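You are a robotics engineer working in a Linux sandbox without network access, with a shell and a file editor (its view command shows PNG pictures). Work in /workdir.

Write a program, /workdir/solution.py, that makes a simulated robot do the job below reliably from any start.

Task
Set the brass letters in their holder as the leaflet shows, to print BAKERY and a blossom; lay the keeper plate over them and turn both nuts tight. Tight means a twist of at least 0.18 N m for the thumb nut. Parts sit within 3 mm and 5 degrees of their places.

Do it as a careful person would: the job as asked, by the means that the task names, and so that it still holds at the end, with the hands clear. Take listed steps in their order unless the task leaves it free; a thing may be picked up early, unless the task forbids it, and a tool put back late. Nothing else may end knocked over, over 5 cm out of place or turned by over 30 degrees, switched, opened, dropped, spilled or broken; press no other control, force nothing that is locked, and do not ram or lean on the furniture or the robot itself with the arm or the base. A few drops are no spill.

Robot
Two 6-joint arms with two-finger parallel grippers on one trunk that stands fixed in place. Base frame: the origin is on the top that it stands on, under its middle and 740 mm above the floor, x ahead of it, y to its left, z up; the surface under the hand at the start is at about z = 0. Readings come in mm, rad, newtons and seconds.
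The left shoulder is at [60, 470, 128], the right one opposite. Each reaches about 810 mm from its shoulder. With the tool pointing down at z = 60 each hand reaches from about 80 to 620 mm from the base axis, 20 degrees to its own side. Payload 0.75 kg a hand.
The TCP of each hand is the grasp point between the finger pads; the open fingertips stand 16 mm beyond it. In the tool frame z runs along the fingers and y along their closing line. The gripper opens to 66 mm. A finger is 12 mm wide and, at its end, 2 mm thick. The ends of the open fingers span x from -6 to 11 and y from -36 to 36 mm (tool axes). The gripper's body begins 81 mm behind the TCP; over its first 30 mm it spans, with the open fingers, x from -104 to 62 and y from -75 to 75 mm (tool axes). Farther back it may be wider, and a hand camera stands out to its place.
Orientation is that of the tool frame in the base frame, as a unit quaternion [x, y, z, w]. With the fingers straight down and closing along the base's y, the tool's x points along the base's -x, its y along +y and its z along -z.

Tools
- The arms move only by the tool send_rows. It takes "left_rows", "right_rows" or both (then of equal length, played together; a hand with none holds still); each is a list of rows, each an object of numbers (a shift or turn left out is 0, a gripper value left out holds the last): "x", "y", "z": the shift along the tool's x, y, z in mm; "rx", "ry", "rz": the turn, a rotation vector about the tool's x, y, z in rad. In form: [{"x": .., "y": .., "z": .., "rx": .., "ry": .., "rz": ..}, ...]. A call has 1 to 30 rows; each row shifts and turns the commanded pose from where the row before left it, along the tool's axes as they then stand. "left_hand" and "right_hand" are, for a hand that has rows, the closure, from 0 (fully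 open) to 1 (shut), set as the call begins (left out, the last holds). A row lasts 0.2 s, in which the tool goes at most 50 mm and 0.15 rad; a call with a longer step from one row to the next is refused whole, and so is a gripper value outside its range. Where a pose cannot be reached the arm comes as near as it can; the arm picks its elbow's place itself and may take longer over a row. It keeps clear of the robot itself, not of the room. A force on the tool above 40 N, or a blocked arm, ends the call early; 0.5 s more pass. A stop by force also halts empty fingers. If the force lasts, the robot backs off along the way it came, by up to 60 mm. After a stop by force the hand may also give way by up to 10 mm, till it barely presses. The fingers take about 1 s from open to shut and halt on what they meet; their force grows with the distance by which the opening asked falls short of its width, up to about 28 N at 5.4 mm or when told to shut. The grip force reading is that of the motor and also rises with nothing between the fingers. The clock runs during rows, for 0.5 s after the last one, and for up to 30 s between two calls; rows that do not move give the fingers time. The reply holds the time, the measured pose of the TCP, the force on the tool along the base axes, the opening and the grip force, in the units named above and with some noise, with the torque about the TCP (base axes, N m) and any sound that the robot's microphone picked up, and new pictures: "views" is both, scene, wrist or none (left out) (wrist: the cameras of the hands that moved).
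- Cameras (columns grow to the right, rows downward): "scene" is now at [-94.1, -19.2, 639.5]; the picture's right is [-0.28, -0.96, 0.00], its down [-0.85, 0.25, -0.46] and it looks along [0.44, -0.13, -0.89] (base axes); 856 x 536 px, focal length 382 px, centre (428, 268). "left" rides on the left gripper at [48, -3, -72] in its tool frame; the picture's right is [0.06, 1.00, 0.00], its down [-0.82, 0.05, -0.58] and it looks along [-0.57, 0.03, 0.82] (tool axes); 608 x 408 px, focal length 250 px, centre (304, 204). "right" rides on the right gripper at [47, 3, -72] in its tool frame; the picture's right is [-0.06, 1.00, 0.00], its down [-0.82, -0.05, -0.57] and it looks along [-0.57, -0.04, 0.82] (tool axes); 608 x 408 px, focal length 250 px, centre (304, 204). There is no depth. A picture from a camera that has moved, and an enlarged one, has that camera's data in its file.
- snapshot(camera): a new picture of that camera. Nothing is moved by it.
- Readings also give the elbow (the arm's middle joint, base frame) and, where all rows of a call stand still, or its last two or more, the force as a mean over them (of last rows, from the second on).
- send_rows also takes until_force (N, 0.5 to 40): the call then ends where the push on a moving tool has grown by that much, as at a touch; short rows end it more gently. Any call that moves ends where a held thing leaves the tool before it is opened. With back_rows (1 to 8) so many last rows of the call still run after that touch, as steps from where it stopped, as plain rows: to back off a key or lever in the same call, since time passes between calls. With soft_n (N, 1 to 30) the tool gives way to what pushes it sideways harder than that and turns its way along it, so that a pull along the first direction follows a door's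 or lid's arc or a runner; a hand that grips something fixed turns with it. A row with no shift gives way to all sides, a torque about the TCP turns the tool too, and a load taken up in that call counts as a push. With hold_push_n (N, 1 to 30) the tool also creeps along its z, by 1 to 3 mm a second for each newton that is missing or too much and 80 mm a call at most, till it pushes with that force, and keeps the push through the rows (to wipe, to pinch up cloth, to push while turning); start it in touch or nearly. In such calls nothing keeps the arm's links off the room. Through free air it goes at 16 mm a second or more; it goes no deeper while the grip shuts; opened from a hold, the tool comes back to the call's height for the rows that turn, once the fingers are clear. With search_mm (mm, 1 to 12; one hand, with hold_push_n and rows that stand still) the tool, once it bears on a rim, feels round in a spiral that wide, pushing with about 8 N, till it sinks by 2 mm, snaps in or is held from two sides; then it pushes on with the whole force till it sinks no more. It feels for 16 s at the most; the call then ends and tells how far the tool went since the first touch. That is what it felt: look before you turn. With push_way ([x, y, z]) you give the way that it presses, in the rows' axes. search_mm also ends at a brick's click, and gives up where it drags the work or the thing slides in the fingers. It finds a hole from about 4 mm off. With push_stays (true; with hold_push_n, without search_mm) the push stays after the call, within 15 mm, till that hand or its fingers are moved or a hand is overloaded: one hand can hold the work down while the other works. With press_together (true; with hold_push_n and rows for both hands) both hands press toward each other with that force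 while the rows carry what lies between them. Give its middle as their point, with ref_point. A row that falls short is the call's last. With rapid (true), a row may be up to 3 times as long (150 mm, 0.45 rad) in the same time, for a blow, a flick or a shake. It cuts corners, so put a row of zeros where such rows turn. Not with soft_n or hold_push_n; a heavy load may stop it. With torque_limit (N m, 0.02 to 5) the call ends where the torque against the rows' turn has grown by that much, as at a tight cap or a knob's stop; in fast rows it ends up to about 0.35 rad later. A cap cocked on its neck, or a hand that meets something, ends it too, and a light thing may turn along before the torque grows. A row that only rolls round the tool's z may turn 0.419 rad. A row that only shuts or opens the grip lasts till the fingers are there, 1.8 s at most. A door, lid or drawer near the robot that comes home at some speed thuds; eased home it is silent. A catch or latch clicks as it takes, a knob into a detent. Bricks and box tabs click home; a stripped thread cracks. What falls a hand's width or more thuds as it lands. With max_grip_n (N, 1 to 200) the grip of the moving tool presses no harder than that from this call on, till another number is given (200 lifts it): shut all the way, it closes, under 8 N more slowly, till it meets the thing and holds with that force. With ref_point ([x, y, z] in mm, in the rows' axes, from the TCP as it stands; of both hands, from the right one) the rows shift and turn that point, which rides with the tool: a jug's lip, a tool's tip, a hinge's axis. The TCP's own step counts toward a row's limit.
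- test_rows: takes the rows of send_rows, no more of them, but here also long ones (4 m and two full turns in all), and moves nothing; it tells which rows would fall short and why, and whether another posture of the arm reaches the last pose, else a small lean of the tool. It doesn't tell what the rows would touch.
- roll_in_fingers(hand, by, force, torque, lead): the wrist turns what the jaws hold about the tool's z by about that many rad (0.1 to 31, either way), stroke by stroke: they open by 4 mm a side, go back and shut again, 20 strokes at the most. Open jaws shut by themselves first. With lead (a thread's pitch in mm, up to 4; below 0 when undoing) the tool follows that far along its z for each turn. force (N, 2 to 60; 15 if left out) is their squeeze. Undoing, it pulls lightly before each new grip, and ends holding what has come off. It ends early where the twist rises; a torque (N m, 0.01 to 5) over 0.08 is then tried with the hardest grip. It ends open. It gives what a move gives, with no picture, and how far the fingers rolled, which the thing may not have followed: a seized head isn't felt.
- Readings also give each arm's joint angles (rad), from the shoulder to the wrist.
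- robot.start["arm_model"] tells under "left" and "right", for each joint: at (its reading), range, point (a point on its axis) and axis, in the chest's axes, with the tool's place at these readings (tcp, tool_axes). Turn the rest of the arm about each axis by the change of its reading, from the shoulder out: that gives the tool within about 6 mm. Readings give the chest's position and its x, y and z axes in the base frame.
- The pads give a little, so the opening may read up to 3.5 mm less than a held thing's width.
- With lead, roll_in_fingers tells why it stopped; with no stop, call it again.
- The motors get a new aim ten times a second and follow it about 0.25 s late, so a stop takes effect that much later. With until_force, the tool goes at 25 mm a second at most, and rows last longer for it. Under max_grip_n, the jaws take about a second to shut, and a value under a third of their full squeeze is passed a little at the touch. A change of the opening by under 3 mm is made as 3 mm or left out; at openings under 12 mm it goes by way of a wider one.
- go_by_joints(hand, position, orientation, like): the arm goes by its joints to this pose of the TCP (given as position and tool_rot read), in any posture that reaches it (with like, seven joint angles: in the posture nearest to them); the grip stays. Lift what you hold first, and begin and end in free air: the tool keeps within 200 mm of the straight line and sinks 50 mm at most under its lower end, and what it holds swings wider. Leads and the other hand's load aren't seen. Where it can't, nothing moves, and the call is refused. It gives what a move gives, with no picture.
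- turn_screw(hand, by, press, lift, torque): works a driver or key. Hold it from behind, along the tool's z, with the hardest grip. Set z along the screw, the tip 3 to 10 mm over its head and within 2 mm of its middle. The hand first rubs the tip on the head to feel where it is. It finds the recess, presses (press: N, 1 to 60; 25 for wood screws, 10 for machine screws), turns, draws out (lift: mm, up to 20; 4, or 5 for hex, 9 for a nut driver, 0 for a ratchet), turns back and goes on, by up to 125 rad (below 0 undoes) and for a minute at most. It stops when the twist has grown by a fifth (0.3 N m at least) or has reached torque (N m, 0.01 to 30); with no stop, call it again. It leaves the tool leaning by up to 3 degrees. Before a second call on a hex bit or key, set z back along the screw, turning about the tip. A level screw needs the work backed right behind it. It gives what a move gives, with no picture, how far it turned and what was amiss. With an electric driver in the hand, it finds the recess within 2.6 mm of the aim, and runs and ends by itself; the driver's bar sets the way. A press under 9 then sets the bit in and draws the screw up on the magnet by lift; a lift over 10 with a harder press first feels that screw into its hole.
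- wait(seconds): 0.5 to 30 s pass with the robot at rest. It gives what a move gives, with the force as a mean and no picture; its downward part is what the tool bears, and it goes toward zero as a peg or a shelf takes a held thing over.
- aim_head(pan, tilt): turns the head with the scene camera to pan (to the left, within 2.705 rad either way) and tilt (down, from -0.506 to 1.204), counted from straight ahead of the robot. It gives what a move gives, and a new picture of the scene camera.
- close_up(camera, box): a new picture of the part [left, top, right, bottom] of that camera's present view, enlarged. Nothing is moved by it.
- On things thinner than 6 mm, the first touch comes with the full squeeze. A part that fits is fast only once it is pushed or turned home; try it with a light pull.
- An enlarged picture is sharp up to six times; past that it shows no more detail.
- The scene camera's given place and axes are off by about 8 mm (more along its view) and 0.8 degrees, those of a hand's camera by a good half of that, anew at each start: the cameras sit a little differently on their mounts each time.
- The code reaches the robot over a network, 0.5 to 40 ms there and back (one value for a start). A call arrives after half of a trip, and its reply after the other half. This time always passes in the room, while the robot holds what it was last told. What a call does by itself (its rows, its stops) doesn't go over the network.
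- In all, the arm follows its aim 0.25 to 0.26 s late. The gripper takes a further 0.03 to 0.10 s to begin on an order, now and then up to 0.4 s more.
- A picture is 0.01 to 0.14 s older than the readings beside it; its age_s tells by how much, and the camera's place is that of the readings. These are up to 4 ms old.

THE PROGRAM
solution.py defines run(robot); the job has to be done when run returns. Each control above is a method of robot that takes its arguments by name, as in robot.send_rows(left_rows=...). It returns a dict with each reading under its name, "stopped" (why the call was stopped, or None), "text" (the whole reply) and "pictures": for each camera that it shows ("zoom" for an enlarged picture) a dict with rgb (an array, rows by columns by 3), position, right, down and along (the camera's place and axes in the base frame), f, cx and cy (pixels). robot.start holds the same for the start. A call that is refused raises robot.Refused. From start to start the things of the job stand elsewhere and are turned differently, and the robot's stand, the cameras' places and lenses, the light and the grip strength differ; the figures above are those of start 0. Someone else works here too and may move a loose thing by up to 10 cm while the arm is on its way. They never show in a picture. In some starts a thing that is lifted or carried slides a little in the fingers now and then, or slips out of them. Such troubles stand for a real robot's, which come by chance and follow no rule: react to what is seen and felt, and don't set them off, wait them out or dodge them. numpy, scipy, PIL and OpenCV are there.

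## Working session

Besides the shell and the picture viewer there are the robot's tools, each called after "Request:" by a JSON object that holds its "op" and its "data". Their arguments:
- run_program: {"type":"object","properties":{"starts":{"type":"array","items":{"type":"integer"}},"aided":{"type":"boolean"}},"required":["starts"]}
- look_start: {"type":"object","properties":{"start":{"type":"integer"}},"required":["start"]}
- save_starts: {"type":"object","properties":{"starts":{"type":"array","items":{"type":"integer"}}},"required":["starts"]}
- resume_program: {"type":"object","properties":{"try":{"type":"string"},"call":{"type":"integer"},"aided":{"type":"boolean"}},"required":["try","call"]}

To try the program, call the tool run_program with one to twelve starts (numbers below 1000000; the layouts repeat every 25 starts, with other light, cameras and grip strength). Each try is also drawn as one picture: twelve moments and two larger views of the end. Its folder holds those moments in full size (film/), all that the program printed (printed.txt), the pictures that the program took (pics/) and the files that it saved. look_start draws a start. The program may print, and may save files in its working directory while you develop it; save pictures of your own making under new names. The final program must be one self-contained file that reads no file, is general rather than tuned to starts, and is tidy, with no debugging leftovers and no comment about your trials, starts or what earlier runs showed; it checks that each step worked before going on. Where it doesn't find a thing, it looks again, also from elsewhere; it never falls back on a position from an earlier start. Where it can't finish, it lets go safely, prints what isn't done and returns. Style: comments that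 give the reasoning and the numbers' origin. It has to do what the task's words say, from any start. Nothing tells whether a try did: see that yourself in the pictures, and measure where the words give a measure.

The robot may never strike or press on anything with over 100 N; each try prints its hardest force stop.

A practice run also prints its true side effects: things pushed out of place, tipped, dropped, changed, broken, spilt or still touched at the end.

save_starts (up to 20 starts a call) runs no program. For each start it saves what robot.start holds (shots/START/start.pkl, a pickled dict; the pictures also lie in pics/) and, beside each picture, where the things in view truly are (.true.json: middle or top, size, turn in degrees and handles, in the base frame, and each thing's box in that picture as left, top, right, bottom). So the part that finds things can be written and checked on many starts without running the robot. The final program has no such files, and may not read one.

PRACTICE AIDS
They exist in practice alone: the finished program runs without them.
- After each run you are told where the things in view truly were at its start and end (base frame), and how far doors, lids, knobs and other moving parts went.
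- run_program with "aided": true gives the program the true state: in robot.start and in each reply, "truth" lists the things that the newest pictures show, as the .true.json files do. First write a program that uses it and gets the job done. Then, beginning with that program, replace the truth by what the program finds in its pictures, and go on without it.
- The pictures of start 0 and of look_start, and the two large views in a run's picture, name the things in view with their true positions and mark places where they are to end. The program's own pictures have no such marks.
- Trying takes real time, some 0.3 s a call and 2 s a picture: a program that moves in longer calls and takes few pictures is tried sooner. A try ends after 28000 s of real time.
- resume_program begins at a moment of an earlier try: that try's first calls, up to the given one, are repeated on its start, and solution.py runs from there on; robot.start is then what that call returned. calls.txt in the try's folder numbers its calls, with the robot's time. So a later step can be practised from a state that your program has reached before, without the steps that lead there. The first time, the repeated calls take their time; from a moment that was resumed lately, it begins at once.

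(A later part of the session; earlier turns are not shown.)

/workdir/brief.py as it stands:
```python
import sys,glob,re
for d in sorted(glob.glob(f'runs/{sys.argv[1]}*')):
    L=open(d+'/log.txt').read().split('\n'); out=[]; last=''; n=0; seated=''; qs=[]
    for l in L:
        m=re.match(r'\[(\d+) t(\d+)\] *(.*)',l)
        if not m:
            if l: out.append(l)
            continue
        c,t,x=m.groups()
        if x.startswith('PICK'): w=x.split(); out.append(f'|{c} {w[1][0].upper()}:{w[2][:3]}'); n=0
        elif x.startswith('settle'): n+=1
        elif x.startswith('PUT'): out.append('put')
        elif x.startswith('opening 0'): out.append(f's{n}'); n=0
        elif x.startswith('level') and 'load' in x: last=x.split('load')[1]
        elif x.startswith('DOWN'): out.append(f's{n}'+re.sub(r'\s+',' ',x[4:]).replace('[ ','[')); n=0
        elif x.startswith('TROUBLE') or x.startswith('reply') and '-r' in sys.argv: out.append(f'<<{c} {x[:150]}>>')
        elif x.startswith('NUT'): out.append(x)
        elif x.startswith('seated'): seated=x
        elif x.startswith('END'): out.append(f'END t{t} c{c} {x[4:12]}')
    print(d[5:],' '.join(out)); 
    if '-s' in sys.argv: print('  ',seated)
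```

Request:
{"op": "run_program", "data": {"starts": [2,3,5,7,12,15]}}

```text
start 2: the program ran to its end; ended at 24 s after 16 calls; force stops 0; side effects: none; picture: runs/022_start2/film.png
truly, at the start (base frame, mm): letter b block middle [241.0, 126.0, 12.0], turned -2.0 degrees; letter a block middle [179.0, -396.0, 12.0], turned -142.0 degrees; letter k block middle [120.0, 334.0, 12.0], turned 33.0 degrees; letter e block middle [249.0, 241.0, 12.0], turned -108.0 degrees; letter r block middle [66.0, -225.0, 12.0], turned 12.0 degrees; letter y block middle [214.0, -103.0, 12.0], turned 172.0 degrees; blossom block middle [3.0, -160.0, 12.0], turned -106.0 degrees; keeper plate middle [274.0, -112.0, 17.0], turned -92.0 degrees; thumb nut middle [22.0, 83.0, 5.0], turned -46.0 degrees; thumb nut middle [112.0, -299.0, 5.0], turned -143.0 degrees; leaflet middle [441.0, -177.0, 133.0], turned -83.0 degrees; keeper rest middle [274.0, -112.0, 7.0], turned -92.0 degrees; type holder middle [160.0, -110.0, 20.0], turned -90.0 degrees; letter p block middle [70.0, 80.0, 12.0], turned -86.0 degrees; letter f block middle [80.0, -380.0, 12.0], turned -85.0 degrees; gold foil reel middle [560.0, -440.0, 50.0], turned 90.0 degrees
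truly, at the end (base frame, mm): letter b block middle [241.0, 126.0, 12.0], turned -2.0 degrees; letter a block middle [179.0, -396.0, 12.0], turned -142.0 degrees; letter k block middle [120.0, 334.0, 12.0], turned 33.0 degrees; letter e block middle [249.0, 241.0, 12.0], turned -108.0 degrees; letter r block middle [66.0, -225.0, 12.0], turned 12.0 degrees; letter y block middle [214.0, -103.0, 12.0], turned 172.0 degrees; blossom block middle [3.0, -160.0, 12.0], turned -106.0 degrees; keeper plate middle [274.0, -112.0, 17.0], turned -92.0 degrees; thumb nut middle [22.0, 83.0, 5.0], turned -46.0 degrees; thumb nut middle [112.0, -299.0, 5.0], turned -143.0 degrees; cake slice blank right side middle [217.0, 643.0, 1.0], turned to -0.0 degrees (shut 90.0, open 0.0); letter f block middle [80.0, -380.0, 12.0], turned -85.0 degrees; cake slice blank right ear middle [109.0, 610.0, 1.0], turned to -0.0 degrees (shut 107.0, open 0.0); cake slice blank middle [207.0, 700.0, 1.0], turned -90.0 degrees; silver foil reel middle [540.0, -520.0, 30.0], turned 90.0 degrees; gold foil reel middle [560.0, -440.0, 50.0], turned 90.0 degrees
truly, parts that move: cake slice blank right side turns from 90 (shut) to 0 (open) degrees: -0 at the start, -0 to -0 on the way, -0 at the end; cake slice blank right ear turns from 107 (shut) to 0 (open) degrees: -0 at the start, -0 to -0 on the way, -0 at the end
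Trying again: the robot's base is not in sight.
Trying again: the robot's base is not in sight.
Trying again: the robot's base is not in sight.
Trying again: the robot's base is not in sight.
Trying again: the robot's base is not in sight.
Trying again: the robot's base is not in sight.
Trying again: the robot's base is not in sight.
Trying again: the robot's base is not in sight.
Not done: set the B, set the A, set the K, set the E, set the R, set the Y, set the blossom, lay the keeper on, tighten the right nut, tighten the left nut

start 3: the program ran to its end; ended at 1103 s after 736 calls; force stops 0; side effects: type nut1 on the floor; picture: runs/022_start3/film.png
truly, at the start (base frame, mm): letter b block middle [119.0, 116.0, 12.0], turned 108.0 degrees; letter a block middle [3.0, -226.0, 12.0], turned 71.0 degrees; letter k block middle [22.0, 157.0, 12.0], turned 43.0 degrees; letter e block middle [-11.0, 82.0, 12.0], turned -155.0 degrees; letter r block middle [327.0, -312.0, 12.0], turned -68.0 degrees; letter y block middle [172.0, 279.0, 12.0], turned -60.0 degrees; blossom block middle [29.0, -117.0, 12.0], turned -109.0 degrees; keeper plate middle [278.0, -21.0, 17.0], turned -74.0 degrees; thumb nut middle [241.0, 178.0, 5.0], turned -80.0 degrees; thumb nut middle [245.0, -207.0, 5.0], turned -68.0 degrees; leaflet middle [490.0, -179.0, 133.0], turned -84.0 degrees; keeper rest middle [278.0, -21.0, 7.0], turned -74.0 degrees; type holder middle [160.0, -110.0, 20.0], turned -90.0 degrees; letter p block middle [70.0, 80.0, 12.0], turned -86.0 degrees; letter f block middle [80.0, -380.0, 12.0], turned -85.0 degrees; gold foil reel middle [560.0, -440.0, 50.0], turned 90.0 degrees
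truly, at the end (base frame, mm): letter b block middle [159.0, -171.0, 26.0], turned -90.0 degrees; letter a block middle [159.0, -152.0, 26.0], turned -90.0 degrees; letter k block middle [159.0, -131.0, 26.0], turned -90.0 degrees; letter e block middle [159.0, -112.0, 26.0], turned -90.0 degrees; letter r block middle [159.0, -93.0, 26.0], turned -90.0 degrees; letter y block middle [159.0, -73.0, 26.0], turned -90.0 degrees; blossom block middle [159.0, -54.0, 26.0], turned 90.0 degrees; keeper plate middle [159.0, -112.0, 24.0], turned -90.0 degrees; thumb nut middle [159.0, -213.0, 32.0], turned 177.0 degrees; letter p block middle [70.0, 80.0, 12.0], turned -86.0 degrees; letter f block middle [80.0, -380.0, 12.0], turned -85.0 degrees; silver foil reel middle [540.0, -520.0, 30.0], turned 90.0 degrees; gold foil reel middle [560.0, -440.0, 50.0], turned 90.0 degrees; type holder middle [159.0, -111.0, 20.0], turned -90.0 degrees; leaflet middle [490.0, -179.0, 133.0], turned -84.0 degrees; brown slice lid middle [307.0, -809.0, 16.0], turned -170.0 degrees
truly, parts that move: cake slice blank right side turns from 90 (shut) to 0 (open) degrees: -0 at the start, -0 to -0 on the way, -0 at the end; cake slice blank right ear turns from 107 (shut) to 0 (open) degrees: -0 at the start, -0 to -0 on the way, -0 at the end
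Trying again: the E is not in sight.
Trying again: the nut is not in sight.
Trying again: the nut is not in sight.
Trying again: the nut is not in sight.
Trying again: the nut is not in sight.
Trying again: the nut is not in sight.
Trying again: the nut is not in sight.
Trying again: the nut is not in sight.
Not done: tighten the left nut

start 5: the program ran to its end; ended at 1948 s after 1464 calls; force stops 0; side effects: none; picture: runs/022_start5/film.png
truly, at the start (base frame, mm): letter b block middle [75.0, 175.0, 12.0], turned -163.0 degrees; letter a block middle [0.0, -235.0, 12.0], turned 19.0 degrees; letter k block middle [107.0, 62.0, 12.0], turned 84.0 degrees; letter e block middle [-27.0, 105.0, 12.0], turned -88.0 degrees; letter r block middle [193.0, -278.0, 12.0], turned 33.0 degrees; letter y block middle [172.0, 98.0, 12.0], turned 98.0 degrees; blossom block middle [188.0, -493.0, 12.0], turned -161.0 degrees; keeper plate middle [214.0, -118.0, 17.0], turned -86.0 degrees; thumb nut middle [96.0, 124.0, 5.0], turned 81.0 degrees; thumb nut middle [147.0, -338.0, 5.0], turned -3.0 degrees; leaflet middle [458.0, 700.0, 133.0], turned -90.0 degrees; gold foil reel middle [510.0, -440.0, 50.0], turned 90.0 degrees; silver foil reel middle [490.0, -520.0, 30.0], turned 90.0 degrees; leaflet middle [414.0, -66.0, 133.0], turned -80.0 degrees
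truly, at the end (base frame, mm): letter b block middle [109.0, -169.0, 26.0], turned -90.0 degrees; letter a block middle [110.0, -150.0, 26.0], turned -91.0 degrees; letter k block middle [110.0, -130.0, 26.0], turned -91.0 degrees; letter e block middle [110.0, -110.0, 26.0], turned -90.0 degrees; letter r block middle [110.0, -92.0, 26.0], turned -90.0 degrees; letter y block middle [110.0, -72.0, 26.0], turned -90.0 degrees; blossom block middle [110.0, -52.0, 26.0], turned -90.0 degrees; keeper plate middle [110.0, -110.0, 24.0], turned -90.0 degrees; thumb nut middle [111.0, -7.0, 32.0], turned -171.0 degrees; thumb nut middle [109.0, -212.0, 32.0], turned -20.0 degrees; silver foil reel middle [490.0, -520.0, 30.0], turned 90.0 degrees; gold foil reel middle [510.0, -440.0, 50.0], turned 90.0 degrees; cake slice blank right side middle [167.0, 643.0, 1.0], turned to -0.0 degrees (shut 90.0, open 0.0); letter f block middle [30.0, -380.0, 12.0], turned -85.0 degrees; leaflet middle [458.0, 700.0, 133.0], turned -90.0 degrees; cake slice blank right ear middle [59.0, 610.0, 1.0], turned to -0.0 degrees (shut 107.0, open 0.0)
truly, parts that move: cake slice blank right side turns from 90 (shut) to 0 (open) degrees: -0 at the start, -0 to -0 on the way, -0 at the end; cake slice blank right ear turns from 107 (shut) to 0 (open) degrees: -0 at the start, -0 to -0 on the way, -0 at the end
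Trying again: the E is not where it was.
Trying again: the fingers didn't get down beside the blossom.
Done.

start 7: the program ran to its end; ended at 175 s after 156 calls; force stops 0; side effects: none; picture: runs/022_start7/film.png
truly, at the start (base frame, mm): letter b block middle [284.0, 133.0, 12.0], turned 86.0 degrees; letter a block middle [358.0, -19.0, 12.0], turned 96.0 degrees; letter k block middle [177.0, 197.0, 12.0], turned 127.0 degrees; letter e block middle [11.0, 351.0, 12.0], turned -39.0 degrees; letter r block middle [163.0, -370.0, 12.0], turned 108.0 degrees; letter y block middle [83.0, 275.0, 12.0], turned 125.0 degrees; blossom block middle [298.0, -262.0, 12.0], turned -82.0 degrees; keeper plate middle [275.0, -94.0, 17.0], turned -85.0 degrees; thumb nut middle [58.0, 202.0, 5.0], turned -28.0 degrees; thumb nut middle [73.0, -54.0, 5.0], turned 20.0 degrees; leaflet middle [497.0, -58.0, 133.0], turned -93.0 degrees; keeper rest middle [275.0, -94.0, 7.0], turned -85.0 degrees; type holder middle [160.0, -60.0, 20.0], turned -90.0 degrees; letter p block middle [70.0, 130.0, 12.0], turned -86.0 degrees; letter f block middle [80.0, -330.0, 12.0], turned -85.0 degrees; gold foil reel middle [560.0, -390.0, 50.0], turned 90.0 degrees
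truly, at the end (base frame, mm): letter b block middle [73.0, 1.0, 9.0], turned -168.0 degrees; letter a block middle [358.0, -19.0, 12.0], turned 96.0 degrees; letter k block middle [177.0, 197.0, 12.0], turned 127.0 degrees; letter e block middle [11.0, 351.0, 12.0], turned -39.0 degrees; letter y block middle [83.0, 275.0, 12.0], turned 125.0 degrees; blossom block middle [298.0, -262.0, 12.0], turned -82.0 degrees; keeper plate middle [275.0, -94.0, 17.0], turned -85.0 degrees; thumb nut middle [58.0, 202.0, 5.0], turned -28.0 degrees; thumb nut middle [73.0, -54.0, 5.0], turned 20.0 degrees; letter p block middle [70.0, 130.0, 12.0], turned -86.0 degrees; type holder middle [160.0, -60.0, 20.0], turned -90.0 degrees; cake slice blank right side middle [217.0, 693.0, 1.0], turned to -0.0 degrees (shut 90.0, open 0.0); keeper rest middle [275.0, -94.0, 7.0], turned -85.0 degrees; leaflet middle [508.0, 750.0, 133.0], turned -90.0 degrees
truly, parts that move: cake slice blank right side turns from 90 (shut) to 0 (open) degrees: -0 at the start, -0 to -0 on the way, -0 at the end; cake slice blank right ear turns from 107 (shut) to 0 (open) degrees: -0 at the start, -0 to -0 on the way, -0 at the end
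Trying again: the hand's camera doesn't make out the holder.
Trying again: the B is not in sight.
Trying again: the B is not in sight.
Trying again: the B is not in sight.
Trying again: the B is not in sight.
Trying again: the B is not in sight.
Trying again: the B is not in sight.
Not done: set the B, set the A, set the K, set the E, set the R, set the Y, set the blossom, lay the keeper on, tighten the right nut, tighten the left nut

start 12: the program ran to its end; ended at 620 s after 460 calls; force stops 0; side effects: none; picture: runs/022_start12/film.png
truly, at the start (base frame, mm): letter b block middle [223.0, 257.0, 12.0], turned -64.0 degrees; letter a block middle [54.0, -280.0, 12.0], turned 107.0 degrees; letter k block middle [220.0, 135.0, 12.0], turned -65.0 degrees; letter e block middle [135.0, 196.0, 12.0], turned -153.0 degrees; letter r block middle [363.0, -153.0, 12.0], turned 17.0 degrees; letter y block middle [73.0, 355.0, 12.0], turned 146.0 degrees; blossom block middle [299.0, -373.0, 12.0], turned -130.0 degrees; keeper plate middle [265.0, -108.0, 17.0], turned -97.0 degrees; thumb nut middle [136.0, 132.0, 5.0], turned 72.0 degrees; thumb nut middle [202.0, -356.0, 5.0], turned -128.0 degrees; keeper rest middle [265.0, -108.0, 7.0], turned -97.0 degrees; leaflet middle [509.0, -63.0, 133.0], turned -85.0 degrees; type holder middle [160.0, -110.0, 20.0], turned -90.0 degrees; letter p block middle [70.0, 80.0, 12.0], turned -86.0 degrees; letter f block middle [80.0, -380.0, 12.0], turned -85.0 degrees; gold foil reel middle [560.0, -440.0, 50.0], turned 90.0 degrees
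truly, at the end (base frame, mm): letter b block middle [160.0, -169.0, 26.0], turned -89.0 degrees; letter a block middle [160.0, -150.0, 26.0], turned -90.0 degrees; letter k block middle [160.0, -130.0, 26.0], turned -89.0 degrees; letter e block middle [160.0, -110.0, 26.0], turned -89.0 degrees; letter r block middle [160.0, -91.0, 26.0], turned -89.0 degrees; letter y block middle [73.0, 355.0, 12.0], turned 146.0 degrees; blossom block middle [299.0, -373.0, 12.0], turned -130.0 degrees; keeper plate middle [265.0, -108.0, 17.0], turned -97.0 degrees; thumb nut middle [136.0, 132.0, 5.0], turned 72.0 degrees; thumb nut middle [202.0, -356.0, 5.0], turned -128.0 degrees; letter f block middle [80.0, -380.0, 12.0], turned -85.0 degrees; letter p block middle [70.0, 80.0, 12.0], turned -86.0 degrees; silver foil reel middle [540.0, -520.0, 30.0], turned 90.0 degrees; gold foil reel middle [560.0, -440.0, 50.0], turned 90.0 degrees; keeper rest middle [265.0, -108.0, 7.0], turned -97.0 degrees; leaflet middle [509.0, -63.0, 133.0], turned -85.0 degrees
truly, parts that move: cake slice blank right side turns from 90 (shut) to 0 (open) degrees: -0 at the start, -0 to -0 on the way, -0 at the end; cake slice blank right ear turns from 107 (shut) to 0 (open) degrees: -0 at the start, -0 to -0 on the way, -0 at the end; cake slice blank heel wall turns from 90 (shut) to 0 (open) degrees: -0 at the start, -0 to -0 on the way, -0 at the end; cake slice blank left side turns from 90 (shut) to 0 (open) degrees: -0 at the start, -0 to -0 on the way, -0 at the end; cake slice blank wall top turns from 90 (shut) to 0 (open) degrees: -0 at the start, -0 to -0 on the way, -0 at the end
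Trying again: the hand doesn't come to rest over the Y.
Trying again: the hand doesn't come to rest over the Y.
Trying again: the hand doesn't come to rest over the Y.
Trying again: the hand doesn't come to rest over the Y.
Trying again: the hand doesn't come to rest over the Y.
Trying again: the hand doesn't come to rest over the Y.
Trying again: the hand doesn't come to rest over the Y.
Trying again: the Y is not where it was.
Not done: set the Y, set the blossom, lay the keeper on, tighten the right nut, tighten the left nut

start 15: the program ran to its end; ended at 3613 s after 2210 calls; force stops 0; side effects: none; picture: runs/022_start15/film.png
truly, at the start (base frame, mm): letter b block middle [221.0, 98.0, 12.0], turned 98.0 degrees; letter a block middle [-62.0, -54.0, 12.0], turned -167.0 degrees; letter k block middle [45.0, 220.0, 12.0], turned -53.0 degrees; letter e block middle [183.0, -14.0, 12.0], turned -163.0 degrees; letter r block middle [209.0, -389.0, 12.0], turned -139.0 degrees; letter y block middle [210.0, 193.0, 12.0], turned 31.0 degrees; blossom block middle [162.0, -246.0, 12.0], turned -56.0 degrees; keeper plate middle [254.0, -46.0, 17.0], turned -89.0 degrees; thumb nut middle [322.0, 153.0, 5.0], turned -37.0 degrees; thumb nut middle [-31.0, -332.0, 5.0], turned -57.0 degrees; leaflet middle [437.0, -118.0, 133.0], turned -96.0 degrees; keeper rest middle [254.0, -46.0, 7.0], turned -89.0 degrees; gold foil reel middle [510.0, -390.0, 50.0], turned 90.0 degrees; silver foil reel middle [490.0, -470.0, 30.0], turned 90.0 degrees; type holder middle [110.0, -60.0, 20.0], turned -90.0 degrees; letter p block middle [20.0, 130.0, 12.0], turned -86.0 degrees
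truly, at the end (base frame, mm): letter b block middle [109.0, -121.0, 26.0], turned -90.0 degrees; letter a block middle [109.0, -102.0, 26.0], turned -90.0 degrees; letter k block middle [109.0, -81.0, 26.0], turned -90.0 degrees; letter e block middle [109.0, -62.0, 26.0], turned -90.0 degrees; letter r block middle [109.0, -43.0, 26.0], turned -90.0 degrees; letter y block middle [109.0, -24.0, 26.0], turned -90.0 degrees; blossom block middle [109.0, -4.0, 26.0], turned -90.0 degrees; keeper plate middle [110.0, -62.0, 24.0], turned -90.0 degrees; thumb nut middle [109.0, -163.0, 32.0], turned -146.0 degrees; thumb nut middle [109.0, 41.0, 32.0], turned -58.0 degrees; silver foil reel middle [490.0, -470.0, 30.0], turned 90.0 degrees; gold foil reel middle [510.0, -390.0, 50.0], turned 90.0 degrees; cake slice blank right side middle [168.0, 692.0, 1.0], turned to -0.0 degrees (shut 90.0, open 0.0); cake slice blank right ear middle [59.0, 660.0, 1.0], turned to -0.0 degrees (shut 107.0, open 0.0); letter f block middle [30.0, -330.0, 12.0], turned -85.0 degrees; leaflet middle [459.0, 750.0, 133.0], turned -90.0 degrees
truly, parts that move: cake slice blank right side turns from 90 (shut) to 0 (open) degrees: -0 at the start, -0 to -0 on the way, -0 at the end; cake slice blank right ear turns from 107 (shut) to 0 (open) degrees: -0 at the start, -0 to -0 on the way, -0 at the end
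Trying again: the right arm was stopped: stopped in row 4 (right hand): the held thing left the tool; the commanded pose is now the measured one.
Trying again: the nut doesn't get tight.
Trying again: the nut doesn't get tight.
Trying again: the nut doesn't get tight.
Trying again: the nut doesn't get tight.
Trying again: the nut doesn't get tight.
Trying again: the nut doesn't get tight.
Not done: tighten the left nut
```

```bash
cd /workdir; python3 brief.py 022_start3 | cut -c1-1500; python3 brief.py 022_start5 | cut -c1-1800;  python3 brief.py 022_start15 | cut -c1-1700; python3 brief.py 022_start7 | cut -c1-300
```

```text
022_start3 |26 L:B s3 put |57 R:B s2 s3 [-0.6 -0.5 0.3] |87 R:A s3 s2 [-0.3 0.2 0.5] |120 L:K s2 put |146 R:K s2 s2 [-0.1 -0.4 0.5] |174 L:E s3 put |203 R:E s4 s2 [-0.2 -0.4 0.3] |235 R:R s2 s2 [-0.1 -0.4 0.2] |262 L:Y s2 put |289 R:Y s2 s3 [-0.2 -0.3 0.1] |318 R:blo s2 put |348 R:blo s2 s2 [0. -0.4 0.2] |374 R:kee s2 s3 [-0.3 -0.1 4.5 0.3 -0.1 0.4] |408 R:nut s2 |436 L:nut s2 put <<469 TROUBLE the E is not in sight>> |480 R:nut s2 s11 s0 s2 s2 s0 s0 s2 s0 s0 NUT twist 0.21 s0 s0 NUT twist 0.31 <<687 TROUBLE the nut is not in sight>> <<694 TROUBLE the nut is not in sight>> <<702 TROUBLE the nut is not in sight>> <<709 TROUBLE the nut is not in sight>> <<717 TROUBLE the nut is not in sight>> <<725 TROUBLE the nut is not in sight>> <<734 TROUBLE the nut is not in sight>> END t1103 c736 cpu 103.
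022_start5 |25 L:B s2 put |55 R:B s2 s3 [-0.5 -0.4 0. ] |85 R:A s2 s2 [-0.4 -0.4 0.5] |115 R:K s2 put |144 R:K s2 s3 [-0.3 -0.3 0.9] |175 L:E s2 put |205 R:E <<210 TROUBLE the E is not where it was>> |221 L:E s2 put |251 R:E s2 s3 [-0.2 -0.4 0.7] |282 R:R s3 s3 [-0.2 -0.3 0.4] |314 L:Y s2 put |344 R:Y s2 s2 [-0.3 -0.3 0.3] |372 R:blo <<379 TROUBLE the fingers didn't get down beside the blossom>> |389 R:blo s2 put |416 R:blo s2 s2 [-0.7 -2.1 7. ] s2 [0. -0.4 0.2] |451 R:kee s3 s2 [-0. 0.3 7. -0. -1.1 -0. ] |485 R:nut s2 s8 s0 s0 s0 s2 s0 s3 s0 NUT twist 0.14 s0 s0 NUT twist 0.18 s0 s2 NUT twist 0.21 s0 s0 NUT twist 0.17 s0 s3 NUT twist 0.27 |902 L:nut s2 put |931 R:nut s2 s5 s2 s2 s0 s2 s0 s2 s0 s2 s2 s2 s2 s2 s2 s2 s2 s0 s2 s2 s2 s0 NUT twist 0.20 s0 s0 NUT twist 0.19 s0 s2 NUT twist 0.18 s0 s2 NUT twist 0.23 END t1946 c1464 cpu 104.
022_start15 |24 L:B s2 put |53 R:B s3 s3 [-0.6 -0.1 0.3] |86 R:A s2 put |113 R:A s2 s2 [-0.3 -0.4 0.5] |142 L:K s2 put |171 R:K s2 s2 [-0.3 -0.4 0.8] |199 R:E s2 s2 [-0.1 -0.4 0.5] |226 R:R s2 s3 [-0.2 -0.4 1.1] |256 L:Y s2 put |282 R:Y s2 s3 [-0.2 -0. 0.3] |310 R:blo s2 s3 [-0. -0.4 0.1] |340 R:kee s2 s2 [-0.5 -0.7 4.1 0. -0. -0.1] |371 R:nut s2 <<380 TROUBLE the right arm was stopped: stopped in row 4 (right hand): the held thing left the tool; the commanded pose is now the measured one>> |388 R:nut s2 |418 L:nut s3 put |450 R:nut s2 s5 s0 s0 s2 s2 s0 s3 s0 s0 NUT twist 0.23 |627 R:nut s3 s8 s2 s0 s2 s2 s2 s2 s2 s0 s2 s2 s2 s2 s2 s3 s2 s2 s2 <<908 TROUBLE the nut doesn't get tight>> s4 s2 s2 s2 s2 s2 s2 s2 s3 s2 s0 s0 s2 s2 s2 s2 s2 s2 <<1164 TROUBLE the nut doesn't get tight>> s5 s2 s2 s2 s2 s2 s2 s2 s3 s0 s2 s2 s2 s0 s2 s2 s2 s0 <<1410 TROUBLE the nut doesn't get tight>> s4 s2 s2 s0 s2 s2 s2 s0 s2 s2 s3 s2 s3 s2 s2 s2 s2 s2 <<1667 TROUBLE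 the nut doesn't get tight>> s4 s2 s0 s2 s2 s2 s2 s2 s2 s2 s3 s2 s2 s2 s2 s2 s2 s2 <<1929 TROUBLE the nut doesn't get tight>> s5 s2 s2 s2 s2 s2 s2 s2 s2 s2 s2 s2 s3 s2 s2 s4 s2 s2 <<2206 TROUBLE the nut doesn't get tight>> END t3613 c2210 cpu 108.
022_start7 |26 L:B s2 put |52 R:B s3 <<71 TROUBLE the hand's camera doesn't make out the holder>> put <<89 TROUBLE the B is not in sight>> <<104 TROUBLE the B is not in sight>> <<118 TROUBLE the B is not in sight>> <<131 TROUBLE the B is not in sight>> <<141 TROUBLE the B is not in sight>> <<153 TRO
```

```bash
cd /workdir; grep "^\[3\(7[1-9]\|8[0-2]\) " runs/022_start15/log.txt | cut -c1-200; grep "^\[4\(1[3-9]\|2[0-9]\|3[0-6]\) " runs/022_start3/log.txt | cut -c1-200
```

```text
[371 t578] SURVEY holder [109.8 -59.6  21. ] h-90.0 tilt[-0. -0.] keeper [110.5 -61.2  21. ] h-90.0 tilt[-0.  0.] cov True nuts [] leaflet [ 345.  -112.5    0. ] h-96.0 tilt[0. 0.]
[371 t578]    seated B:0.73,0.2,0.4 A:-0.03,0.0,0.2 K:-0.02,0.0,0.0 E:-0.00,-0.0,0.4 R:-0.01,-0.0,0.2 Y:-0.01,0.4,0.2 bl:0.01,0.1,0.0
[371 t578]    loose nut:-31,-332,-3 F:30,-331,-85 P:20,130,-86 nut:323,153,0 ?:-115,420,-0 ?:-93,420,-0 ?:137,420,-0
[371 t578] PICK right nut [ -31.2 -332.4    0. ] h-77.5 tilt[-0. -0.] hold [-1.5  0.  19.5] r[-0.  0.  0.]
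[372 t585]  move right [ -31.5 -330.9   56.5] err [-2.   1.1  0.1] r[ 0.6 -0.3  0.6] F[-0.2  0.2  2.1]
[373 t587]  opening 40.0 -> 40.0
[374 t589]  settle right [ -31.5 -330.9   51.5] err [-2.3  2.3 -1.2] r[ 0.6 -0.5  0.5] lead [-3.9  0.1  0.5] F[-0.9  0.7  1.1]
[375 t589]   search sight s0.81 d [-1.3  4.7 -0. ] r[-0. -0.  0.]
[375 t589]   fit95 sight q0.89 d [ 1.9 -0.4  3.9] r[-0.   0.2 -0. ]
[375 t589]   level [ -26.8 -332.2    3.9] h-77.5 tilt[0. 0.] bias [ 0.6  0.8 -0. ]
[376 t591]  settle right [ -27.1 -330.7   35.4] err [-0.2  0.6  0.4] r[-0.   0.1  0.2] lead [-3.7 -0.5  0.1] F[-1.1 -0.3  3.3]
[377 t591]   fit96 sight q0.88 d [ 0.3 -0.2 -0.6] r[0.1 0.2 0. ]
[377 t591]   level [ -26.9 -332.7    3.3] h-77.5 tilt[ 0. -0.] bias [ 0.3  0.9 -0. ]
[378 t592]  move right [ -27.2 -331.2   22.8] err [1.3 0.4 0.6] r[ 0.3  0.1 -0.4] F[0.9 1.9 2.1]
[379 t594]  opening 0.0 -> 24.4
[380 t596]   reply send_rows {} | right joints allow a turn about the tool's z of: [2.618, -3.316] stopped in row 4 (right hand): the held thing left the tool; the commanded pose is now the measured o
[380 t596] TROUBLE the right arm was stopped: stopped in row 4 (right hand): the held thing left the tool; the commanded pose is now the measured one
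[381 t598]  opening 14.0 -> 14.1
[382 t600]  move right [ -22.7 -336.1  117.4] err [-2.4 -2.6 -5. ] r[-0.8  0.5 -0.3] F[-0.3  0.  -3.2]
[413 t646]  settle right [ 247.9 -209.9   34.7] err [ 0.2  0.7 -1. ] r[ 0.3 -0.  -0. ] lead [-3.2 -1.8 -2.7] F[0.8 1.3 2.8]
[414 t646]   fit101 sight q0.96 d [ 0.2 -0.3 -0.5] r[-0.1  0.1 -0. ]
[414 t646]   level [ 248.1 -211.7    2.7] h-75.4 tilt[0. 0.] bias [2.  1.1 0. ]
[415 t646]  move right [ 247.8 -210.2   22.2] err [0.  1.  0.9] r[ 0.3 -0.1  0.1] F[0.2 0.  1.7]
[416 t648]  opening 0.0 -> 24.2
[417 t650]  move right [ 247.7 -210.1   77.7] err [-3.6 -6.2 -9.7] r[-1.6  0.8  0.1] F[ 0.2 -0.8 -3.9]
[418 t650]   fit102 check_grip q0.94 d [-0.3 -0.1 -0.2] r[-0.1  0.  -0. ]
[418 t650]   grip [  1.2  -0.1 -20.2] r[-0.3  0.4 -0.5] w24.2
[419 t652]  move right [ 159.9 -193.8   82.3] err [-0.7  0.3 -0.5] r[-0.2 -0.2  1. ] F[1.7 2.1 1.7]
[420 t654]  settle right [ 159.9 -193.8   72.3] err [-0.5  0.3 -0.8] r[-0.2 -0.3  0.2] lead [-2.8 -2.1 -1.8] F[0.2 0.6 1. ]
[422 t654]   fit103 check_grip q0.94 d [ 0.1 -0.1  0.2] r[-0.3  0.1  0. ]
[422 t654]   grip [  1.3  -0.2 -20.1] r[-0.6  0.5 -0.5] w24.2
[422 t654]   search sight_holder s0.78 d [1.3 0.  0. ] r[-0. -0.  3.]
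[422 t654]   fit104 sight_holder q0.88 d [ 1.8 -0.   1.2] r[ 0.2 -0.   0.1]
[422 t654]   level [ 159.8 -112.6   22.2] h-86.9 tilt[-0. -0.] bias [2.  1.3 0. ] load [82.2 -4.9 29.2] r[-0.2 -0.  -2.9]
[423 t656]  settle right [ 165.3 -196.6   65.4] err [0.7 0.2 0.9] r[-0.   0.2 -0.4] lead [-3.5 -2.3 -2.8] F[0.9 1.3 1.3]
[424 t656]   fit105 check_grip q0.96 d [-0.  -0.  -0.1] r[-0.1 -0.1 -0. ]
[424 t656]   grip [  1.3  -0.2 -20.1] r[-0.7  0.3 -0.5] w24.2
[424 t656]   fit106 sight_holder q0.88 d [ 0.3 -0.5 -0.3] r[-0.   0.   0.1]
[424 t656]   level [ 159.4 -112.9   21.8] h-86.8 tilt[0. 0.] bias [2.  1.3 0. ] load [85.2  1.8 24.3] r[-0.3 -0.2 -3.6]
[425 t656]   search start_nut s0.64 d [ 0. -1.  0.] r[ 0. -0. -0.]
[425 t656]   fit107 start_nut q0.35 d [-0.1  0.2  0. ] r[-0.   0.   0.1]
[426 t658]  settle right [ 164.2 -213.9   60.1] err [0.3 0.2 0.4] r[ 0.1 -0.3  0. ] lead [-3.4 -2.4 -2.7] F[1.1 0.4 2. ]
[427 t660]  move right [ 164.2 -213.9   51.1] err [0.2 1.2 5.2] r[ 0.3 -0.1  0.7] F[-1.8 -2.8 15.3]
[428 t664]   roll 3.03 False [ 169.8 -212.7   54.7] M[-6. -5. 14.]
[429 t666]  opening 38.2 -> 38.4
[430 t667]  move right [ 165.5 -213.7   95.5] err [-2.6 -5.4 -9. ] r[-1.7  0.7  0.3] F[-0.1 -0.6 -3.6]
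[431 t669]  opening 52.1 -> 52.1
[432 t670]  move right [ 163.1 -218.4  132.9] err [-2.5 -5.4 -9.8] r[-1.3  0.7  0.3] F[-1.2 -0.7 -3.3]
[433 t675]  move right [ 270. -470.  220.] err [-5.5 -1.  -9.3] r[0.  1.5 0.5] F[-1.5 -0.3 -2.7]
[436 t676] SURVEY holder [ 159.8 -109.5   21. ] h-90.1 tilt[-0. -0.] keeper [ 159.8 -110.7   21. ] h-89.6 tilt[-0.  0.] cov True nuts [] leaflet [ 400.  -192.5    0. ] h-84.0 tilt[0. 0.]
[436 t676]    seated B:0.96,-0.1,0.6 A:-0.02,0.4,0.4 K:-0.02,-0.2,0.3 E:0.02,-0.2,0.6 R:-0.06,-0.2,0.4 Y:-0.03,-0.2,0.3 bl:0.01,-0.2,0.5
[436 t676]    loose ?:-77,-340,-0 ?:383,10,-0 P:70,80,-86 nut:241,178,1 ?:-77,420,-0 ?:137,420,-0
[436 t676] PICK left nut [241.  178.5   0. ] h-163.5 tilt[ 0. -0.] hold [-1.5  0.  19.5] r[-0.  0.  0.]
```

```bash
cd /workdir; grep "^\[\(6[3-9][0-9]\|7[0-2][0-9]\) " runs/022_start15/log.txt | grep -v "level\|search" | cut -c1-150 | sed 's/ \+/ /g' | head -75
```

```text
[630 t997] settle right [ 130.4 -224.5 51.5] err [ 2.5 -0.2 2.1] r[ 0.1 -0.5 1.3] lead [-2.7 -2. -2.4] F[0. 0. 1.9]
[631 t997] fit133 sight q0.98 d [1.6 0.2 3.5] r[-0.1 -0.4 -0. ]
[632 t999] settle right [ 133.3 -226.4 35. ] err [-0.3 1.6 0.5] r[ 0. 0. -0.3] lead [-2.4 -3.6 -2.9] F[0.3 1.2 2.3]
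[633 t999] fit134 sight q0.95 d [-0.1 -0.4 -0.3] r[ 0.1 -0.2 -0. ]
[634 t1001] settle right [ 132.8 -226.3 34.7] err [-0. -0.4 -0.1] r[ 0.1 -0.2 0.4] lead [-2.5 -2.4 -2.5] F[ 0.5 -0.7 1.1]
[635 t1001] fit135 sight q0.96 d [ 0.1 -0.2 0.1] r[0.1 0. 0. ]
[636 t1002] move right [ 132.7 -226.5 22.8] err [0.5 1.2 0.6] r[ 0.2 -0.2 0.5] F[0.7 0.6 3.1]
[637 t1004] opening 0.0 -> 24.8
[638 t1005] move right [ 132.6 -226. 77.3] err [-1.6 -6.2 -7.5] r[-1.2 0.3 -0.2] F[ 0.6 -0.5 -3.5]
[639 t1005] fit136 check_grip q0.96 d [-0. 0.1 -0.3] r[-0. -0.1 0. ]
[639 t1005] grip [ 2. 0.1 -19.3] r[-0. -0.1 -0.3] w24.8
[640 t1010] move right [110. 4.4 81.4] err [-3.7 -2. -6.2] r[-1.1 0.2 0.7] F[ 1.2 5.7 -0.3]
[641 t1012] settle right [110. 4.4 71.4] err [-2. -0.9 0.9] r[-0.3 0. -0.3] lead [-0.6 -1.5 -3.5] F[ 0.8 -0.4 1.2]
[643 t1012] fit137 check_grip q0.90 d [-0. -0. -0.1] r[-0.3 0.1 0. ]
[643 t1012] grip [ 1.9 0.1 -19.3] r[-0.3 -0. -0.3] w24.8
[643 t1012] fit138 sight_holder q0.95 d [ 0.1 -0.1 1.2] r[-0.8 -0.1 -0.2]
[644 t1014] settle right [110.1 60.5 64.6] err [-1.4 0.5 -0.5] r[-0.2 0.1 0. ] lead [ 0.9 -2. -3. ] F[ 0.5 -0.3 0.6]
[645 t1014] fit139 check_grip q0.94 d [-0.1 -0. -0.6] r[-0. -0.1 -0. ]
[645 t1014] grip [ 1.8 0.1 -19.9] r[-0.3 -0.1 -0.3] w24.4
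[645 t1014] fit140 sight_holder q0.90 d [ 0.1 2.9 -0.7] r[ 0. -0. -0.]
[646 t1014] fit141 start_nut q0.31 d [ 0.2 -0.1 -0. ] r[0. 0. 0.4]
[647 t1017] settle right [113.7 39.8 59.4] err [-0.2 -0.8 -2. ] r[-0.3 -0.1 -0.2] lead [ 0.3 -1. -1.2] F[ 0.4 -2.4 1.1]
[648 t1019] settle right [113.7 39.8 59.4] err [-1.1 0.1 0.4] r[ 0.3 -0.1 -0.2] lead [ 1.3 -1.7 -2.9] F[0.5 0.3 2.2]
[649 t1021] settle right [113.7 39.8 59.4] err [-0.8 0. 0.5] r[0.2 0.2 0. ] lead [ 1.3 -1.6 -3.1] F[0. 0.7 2. ]
[650 t1023] settle right [113.7 39.8 59.4] err [-0.5 -0.2 -1.8] r[0. 0. 0.] lead [ 1.4 -1.4 -0.7] F[ 0.4 -0.9 0.5]
[651 t1024] move right [113.7 39.8 50.4] err [-1.6 0.3 2.6] r[0.2 0. 0.2] F[-0.1 1.3 1.7]
[652 t1028] roll 2.76 False [111.8 40.5 49.8] M[19. 1. 5.]
[653 t1030] opening 38.1 -> 38.1
[654 t1031] move right [111.4 38.5 94.9] err [ -0.4 -5.2 -15.5] r[-1.9 0.2 0. ] F[-0.7 0.2 -3.3]
[655 t1033] opening 52.1 -> 52.2
[656 t1034] move right [110.8 33.3 127.5] err [ -0.3 -3.1 -16.3] r[-1.9 0.3 0.2] F[-0.1 0.9 -3. ]
[657 t1040] move right [ 270. -470. 220.] err [ 3.2 2. -5.6] r[0.8 1.1 0.5] F[-2.9 0. -3.1]
[662 t1041] SURVEY holder [109.6 -60.2 21. ] h-90.3 tilt[-0. -0.] keeper [110.3 -61.9 21. ] h-90.3 tilt[-0. 0.] cov True nuts [array([102.7, -0. ,
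[662 t1041] seated B:0.87,0.3,0.3 A:-0.04,0.0,0.1 K:-0.02,0.1,0.1 E:-0.00,0.0,0.4 R:-0.02,-0.0,0.1 Y:0.02,0.4,0.3 bl:-0.02,0.1,0.1
[662 t1041] loose F:30,-331,-85 P:20,130,-86 ?:-105,420,-0 ?:-63,420,-0 ?:137,420,-0
[664 t1052] move right [108.7 42.9 81.7] err [ -1.1 -2.1 -11.2] r[-1.4 0.1 0.8] F[ 0.7 10.1 -0.8]
[665 t1054] opening 40.0 -> 40.3
[666 t1056] settle right [108.7 42.9 76.7] err [1. 0.2 2.4] r[ 0.3 0.1 -0. ] lead [ 0.4 -1.6 -3.1] F[ 0.8 -0.3 2.1]
[667 t1056] fit142 sight q0.88 d [ 0.9 -0.1 4.7] r[ 0.2 -0.3 -0. ]
[668 t1058] settle right [112.2 40.7 61.4] err [0.5 0.7 1.3] r[-0.1 -0.2 -0.1] lead [-0.1 -2.3 -4.4] F[0.8 0.5 2.6]
[669 t1058] fit143 sight q0.90 d [ 0.1 -0.3 -0.2] r[ 0.3 -0.3 0. ]
[670 t1059] move right [112. 40.4 49.2] err [-0.3 -1.2 0.1] r[-0.2 0.2 0.1] F[0.7 0.7 2. ]
[671 t1061] opening 0.0 -> 24.1
[672 t1066] roll 4.00 False [110.2 41.6 47.1] M[-5. 5. 5.]
[673 t1068] opening 39.5 -> 39.2
[674 t1070] roll -4.00 False [110.2 38.9 45.6] M[-9. 2. -5.]
[676 t1071] fit144 sight q0.95 d [-0.9 -0.4 0.1] r[-0. 0.1 0. ]
[677 t1072] move right [110.1 39. 75.5] err [ -0.2 -5.9 -19.6] r[-2.1 0.1 -0.1] F[ 1.2 0.3 -3.1]
[678 t1074] move right [111. 40.3 85.7] err [ -0.9 -1.9 -15.4] r[-1.5 0.2 1. ] F[ 0.7 8.9 -1.1]
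[679 t1076] opening 40.0 -> 39.2
[680 t1078] settle right [111. 40.3 80.7] err [-0.9 -0.1 -1.2] r[-0. 0.2 0.3] lead [ 0.8 -2.2 -3.3] F[0.7 0.6 1.4]
[681 t1078] fit145 sight q0.87 d [ 0.1 -0. 1.2] r[ 0.1 -0.3 0. ]
[682 t1080] settle right [111.7 40.6 61.9] err [ 0.5 -0.5 -1.4] r[ 0.2 -0. -0.3] lead [ 0.3 -1.7 -1.9] F[-0.1 1.8 1.8]
[683 t1080] fit146 sight q0.87 d [-0. 0.1 -0.5] r[-0. -0.1 0. ]
[684 t1081] move right [111.7 40.7 49.4] err [0. 0.3 1.7] r[-0. -0.1 0.1] F[-0.7 0.9 2.8]
[685 t1083] opening 0.0 -> 24.8
[686 t1090] roll 3.99 False [110.7 40.5 49.4] M[-5. -3. 9.]
[687 t1092] opening 39.5 -> 39.6
[688 t1094] roll -3.99 False [109.9 39. 47.6] M[-3. 0. -5.]
[690 t1095] fit147 sight q0.93 d [-0.8 -0.3 -0.1] r[-0. 0.3 -0. ]
[691 t1097] opening 0.0 -> 24.1
[692 t1102] roll 3.99 False [110.4 40.4 48.1] M[-3. -1. 7.]
[693 t1104] opening 39.5 -> 39.2
[694 t1107] roll -3.99 False [110.1 39. 46.8] M[-1. 6. -5.]
[696 t1108] fit148 sight q0.85 d [-0.3 -0.1 0.7] r[-0.1 0. -0. ]
[697 t1109] move right [110.1 39.8 76.7] err [ -0.8 -3.8 -15.5] r[-2.3 0.1 -0. ] F[ 0.3 -0.7 -2.4]
[698 t1111] move right [110.5 40.7 85.7] err [ -3.3 0. -11.8] r[-1.7 -0.1 0.9] F[0.6 9.9 0.8]
[699 t1112] opening 40.0 -> 39.2
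[700 t1115] settle right [110.5 40.7 80.7] err [-1.4 -0.5 -0.8] r[-0.3 -0.2 0.3] lead [ 1.7 -1.2 -1. ] F[0.9 1.2 2.3]
[701 t1115] fit149 sight q0.88 d [-0.3 0. 0.9] r[ 0.2 -0.2 -0. ]
[702 t1117] settle right [110.6 40.5 61.7] err [ 0.9 -0.1 1.8] r[ 0.2 0.2 -0.3] lead [ 0.8 -1.2 -2.9] F[ 0.2 -0.7 1.3]
[703 t1117] fit150 sight q0.88 d [ 0.1 -0.1 -0.3] r[ 0.2 -0.1 0. ]
[704 t1118] move right [110.6 40.3 49.3] err [-0.3 0.1 0.4] r[-0.2 -0.1 0.1] F[0.8 1.2 1.8]
[705 t1120] opening 0.0 -> 24.8
[706 t1125] roll 3.99 False [110.5 41.2 48.5] M[12. -2. 5.]
```

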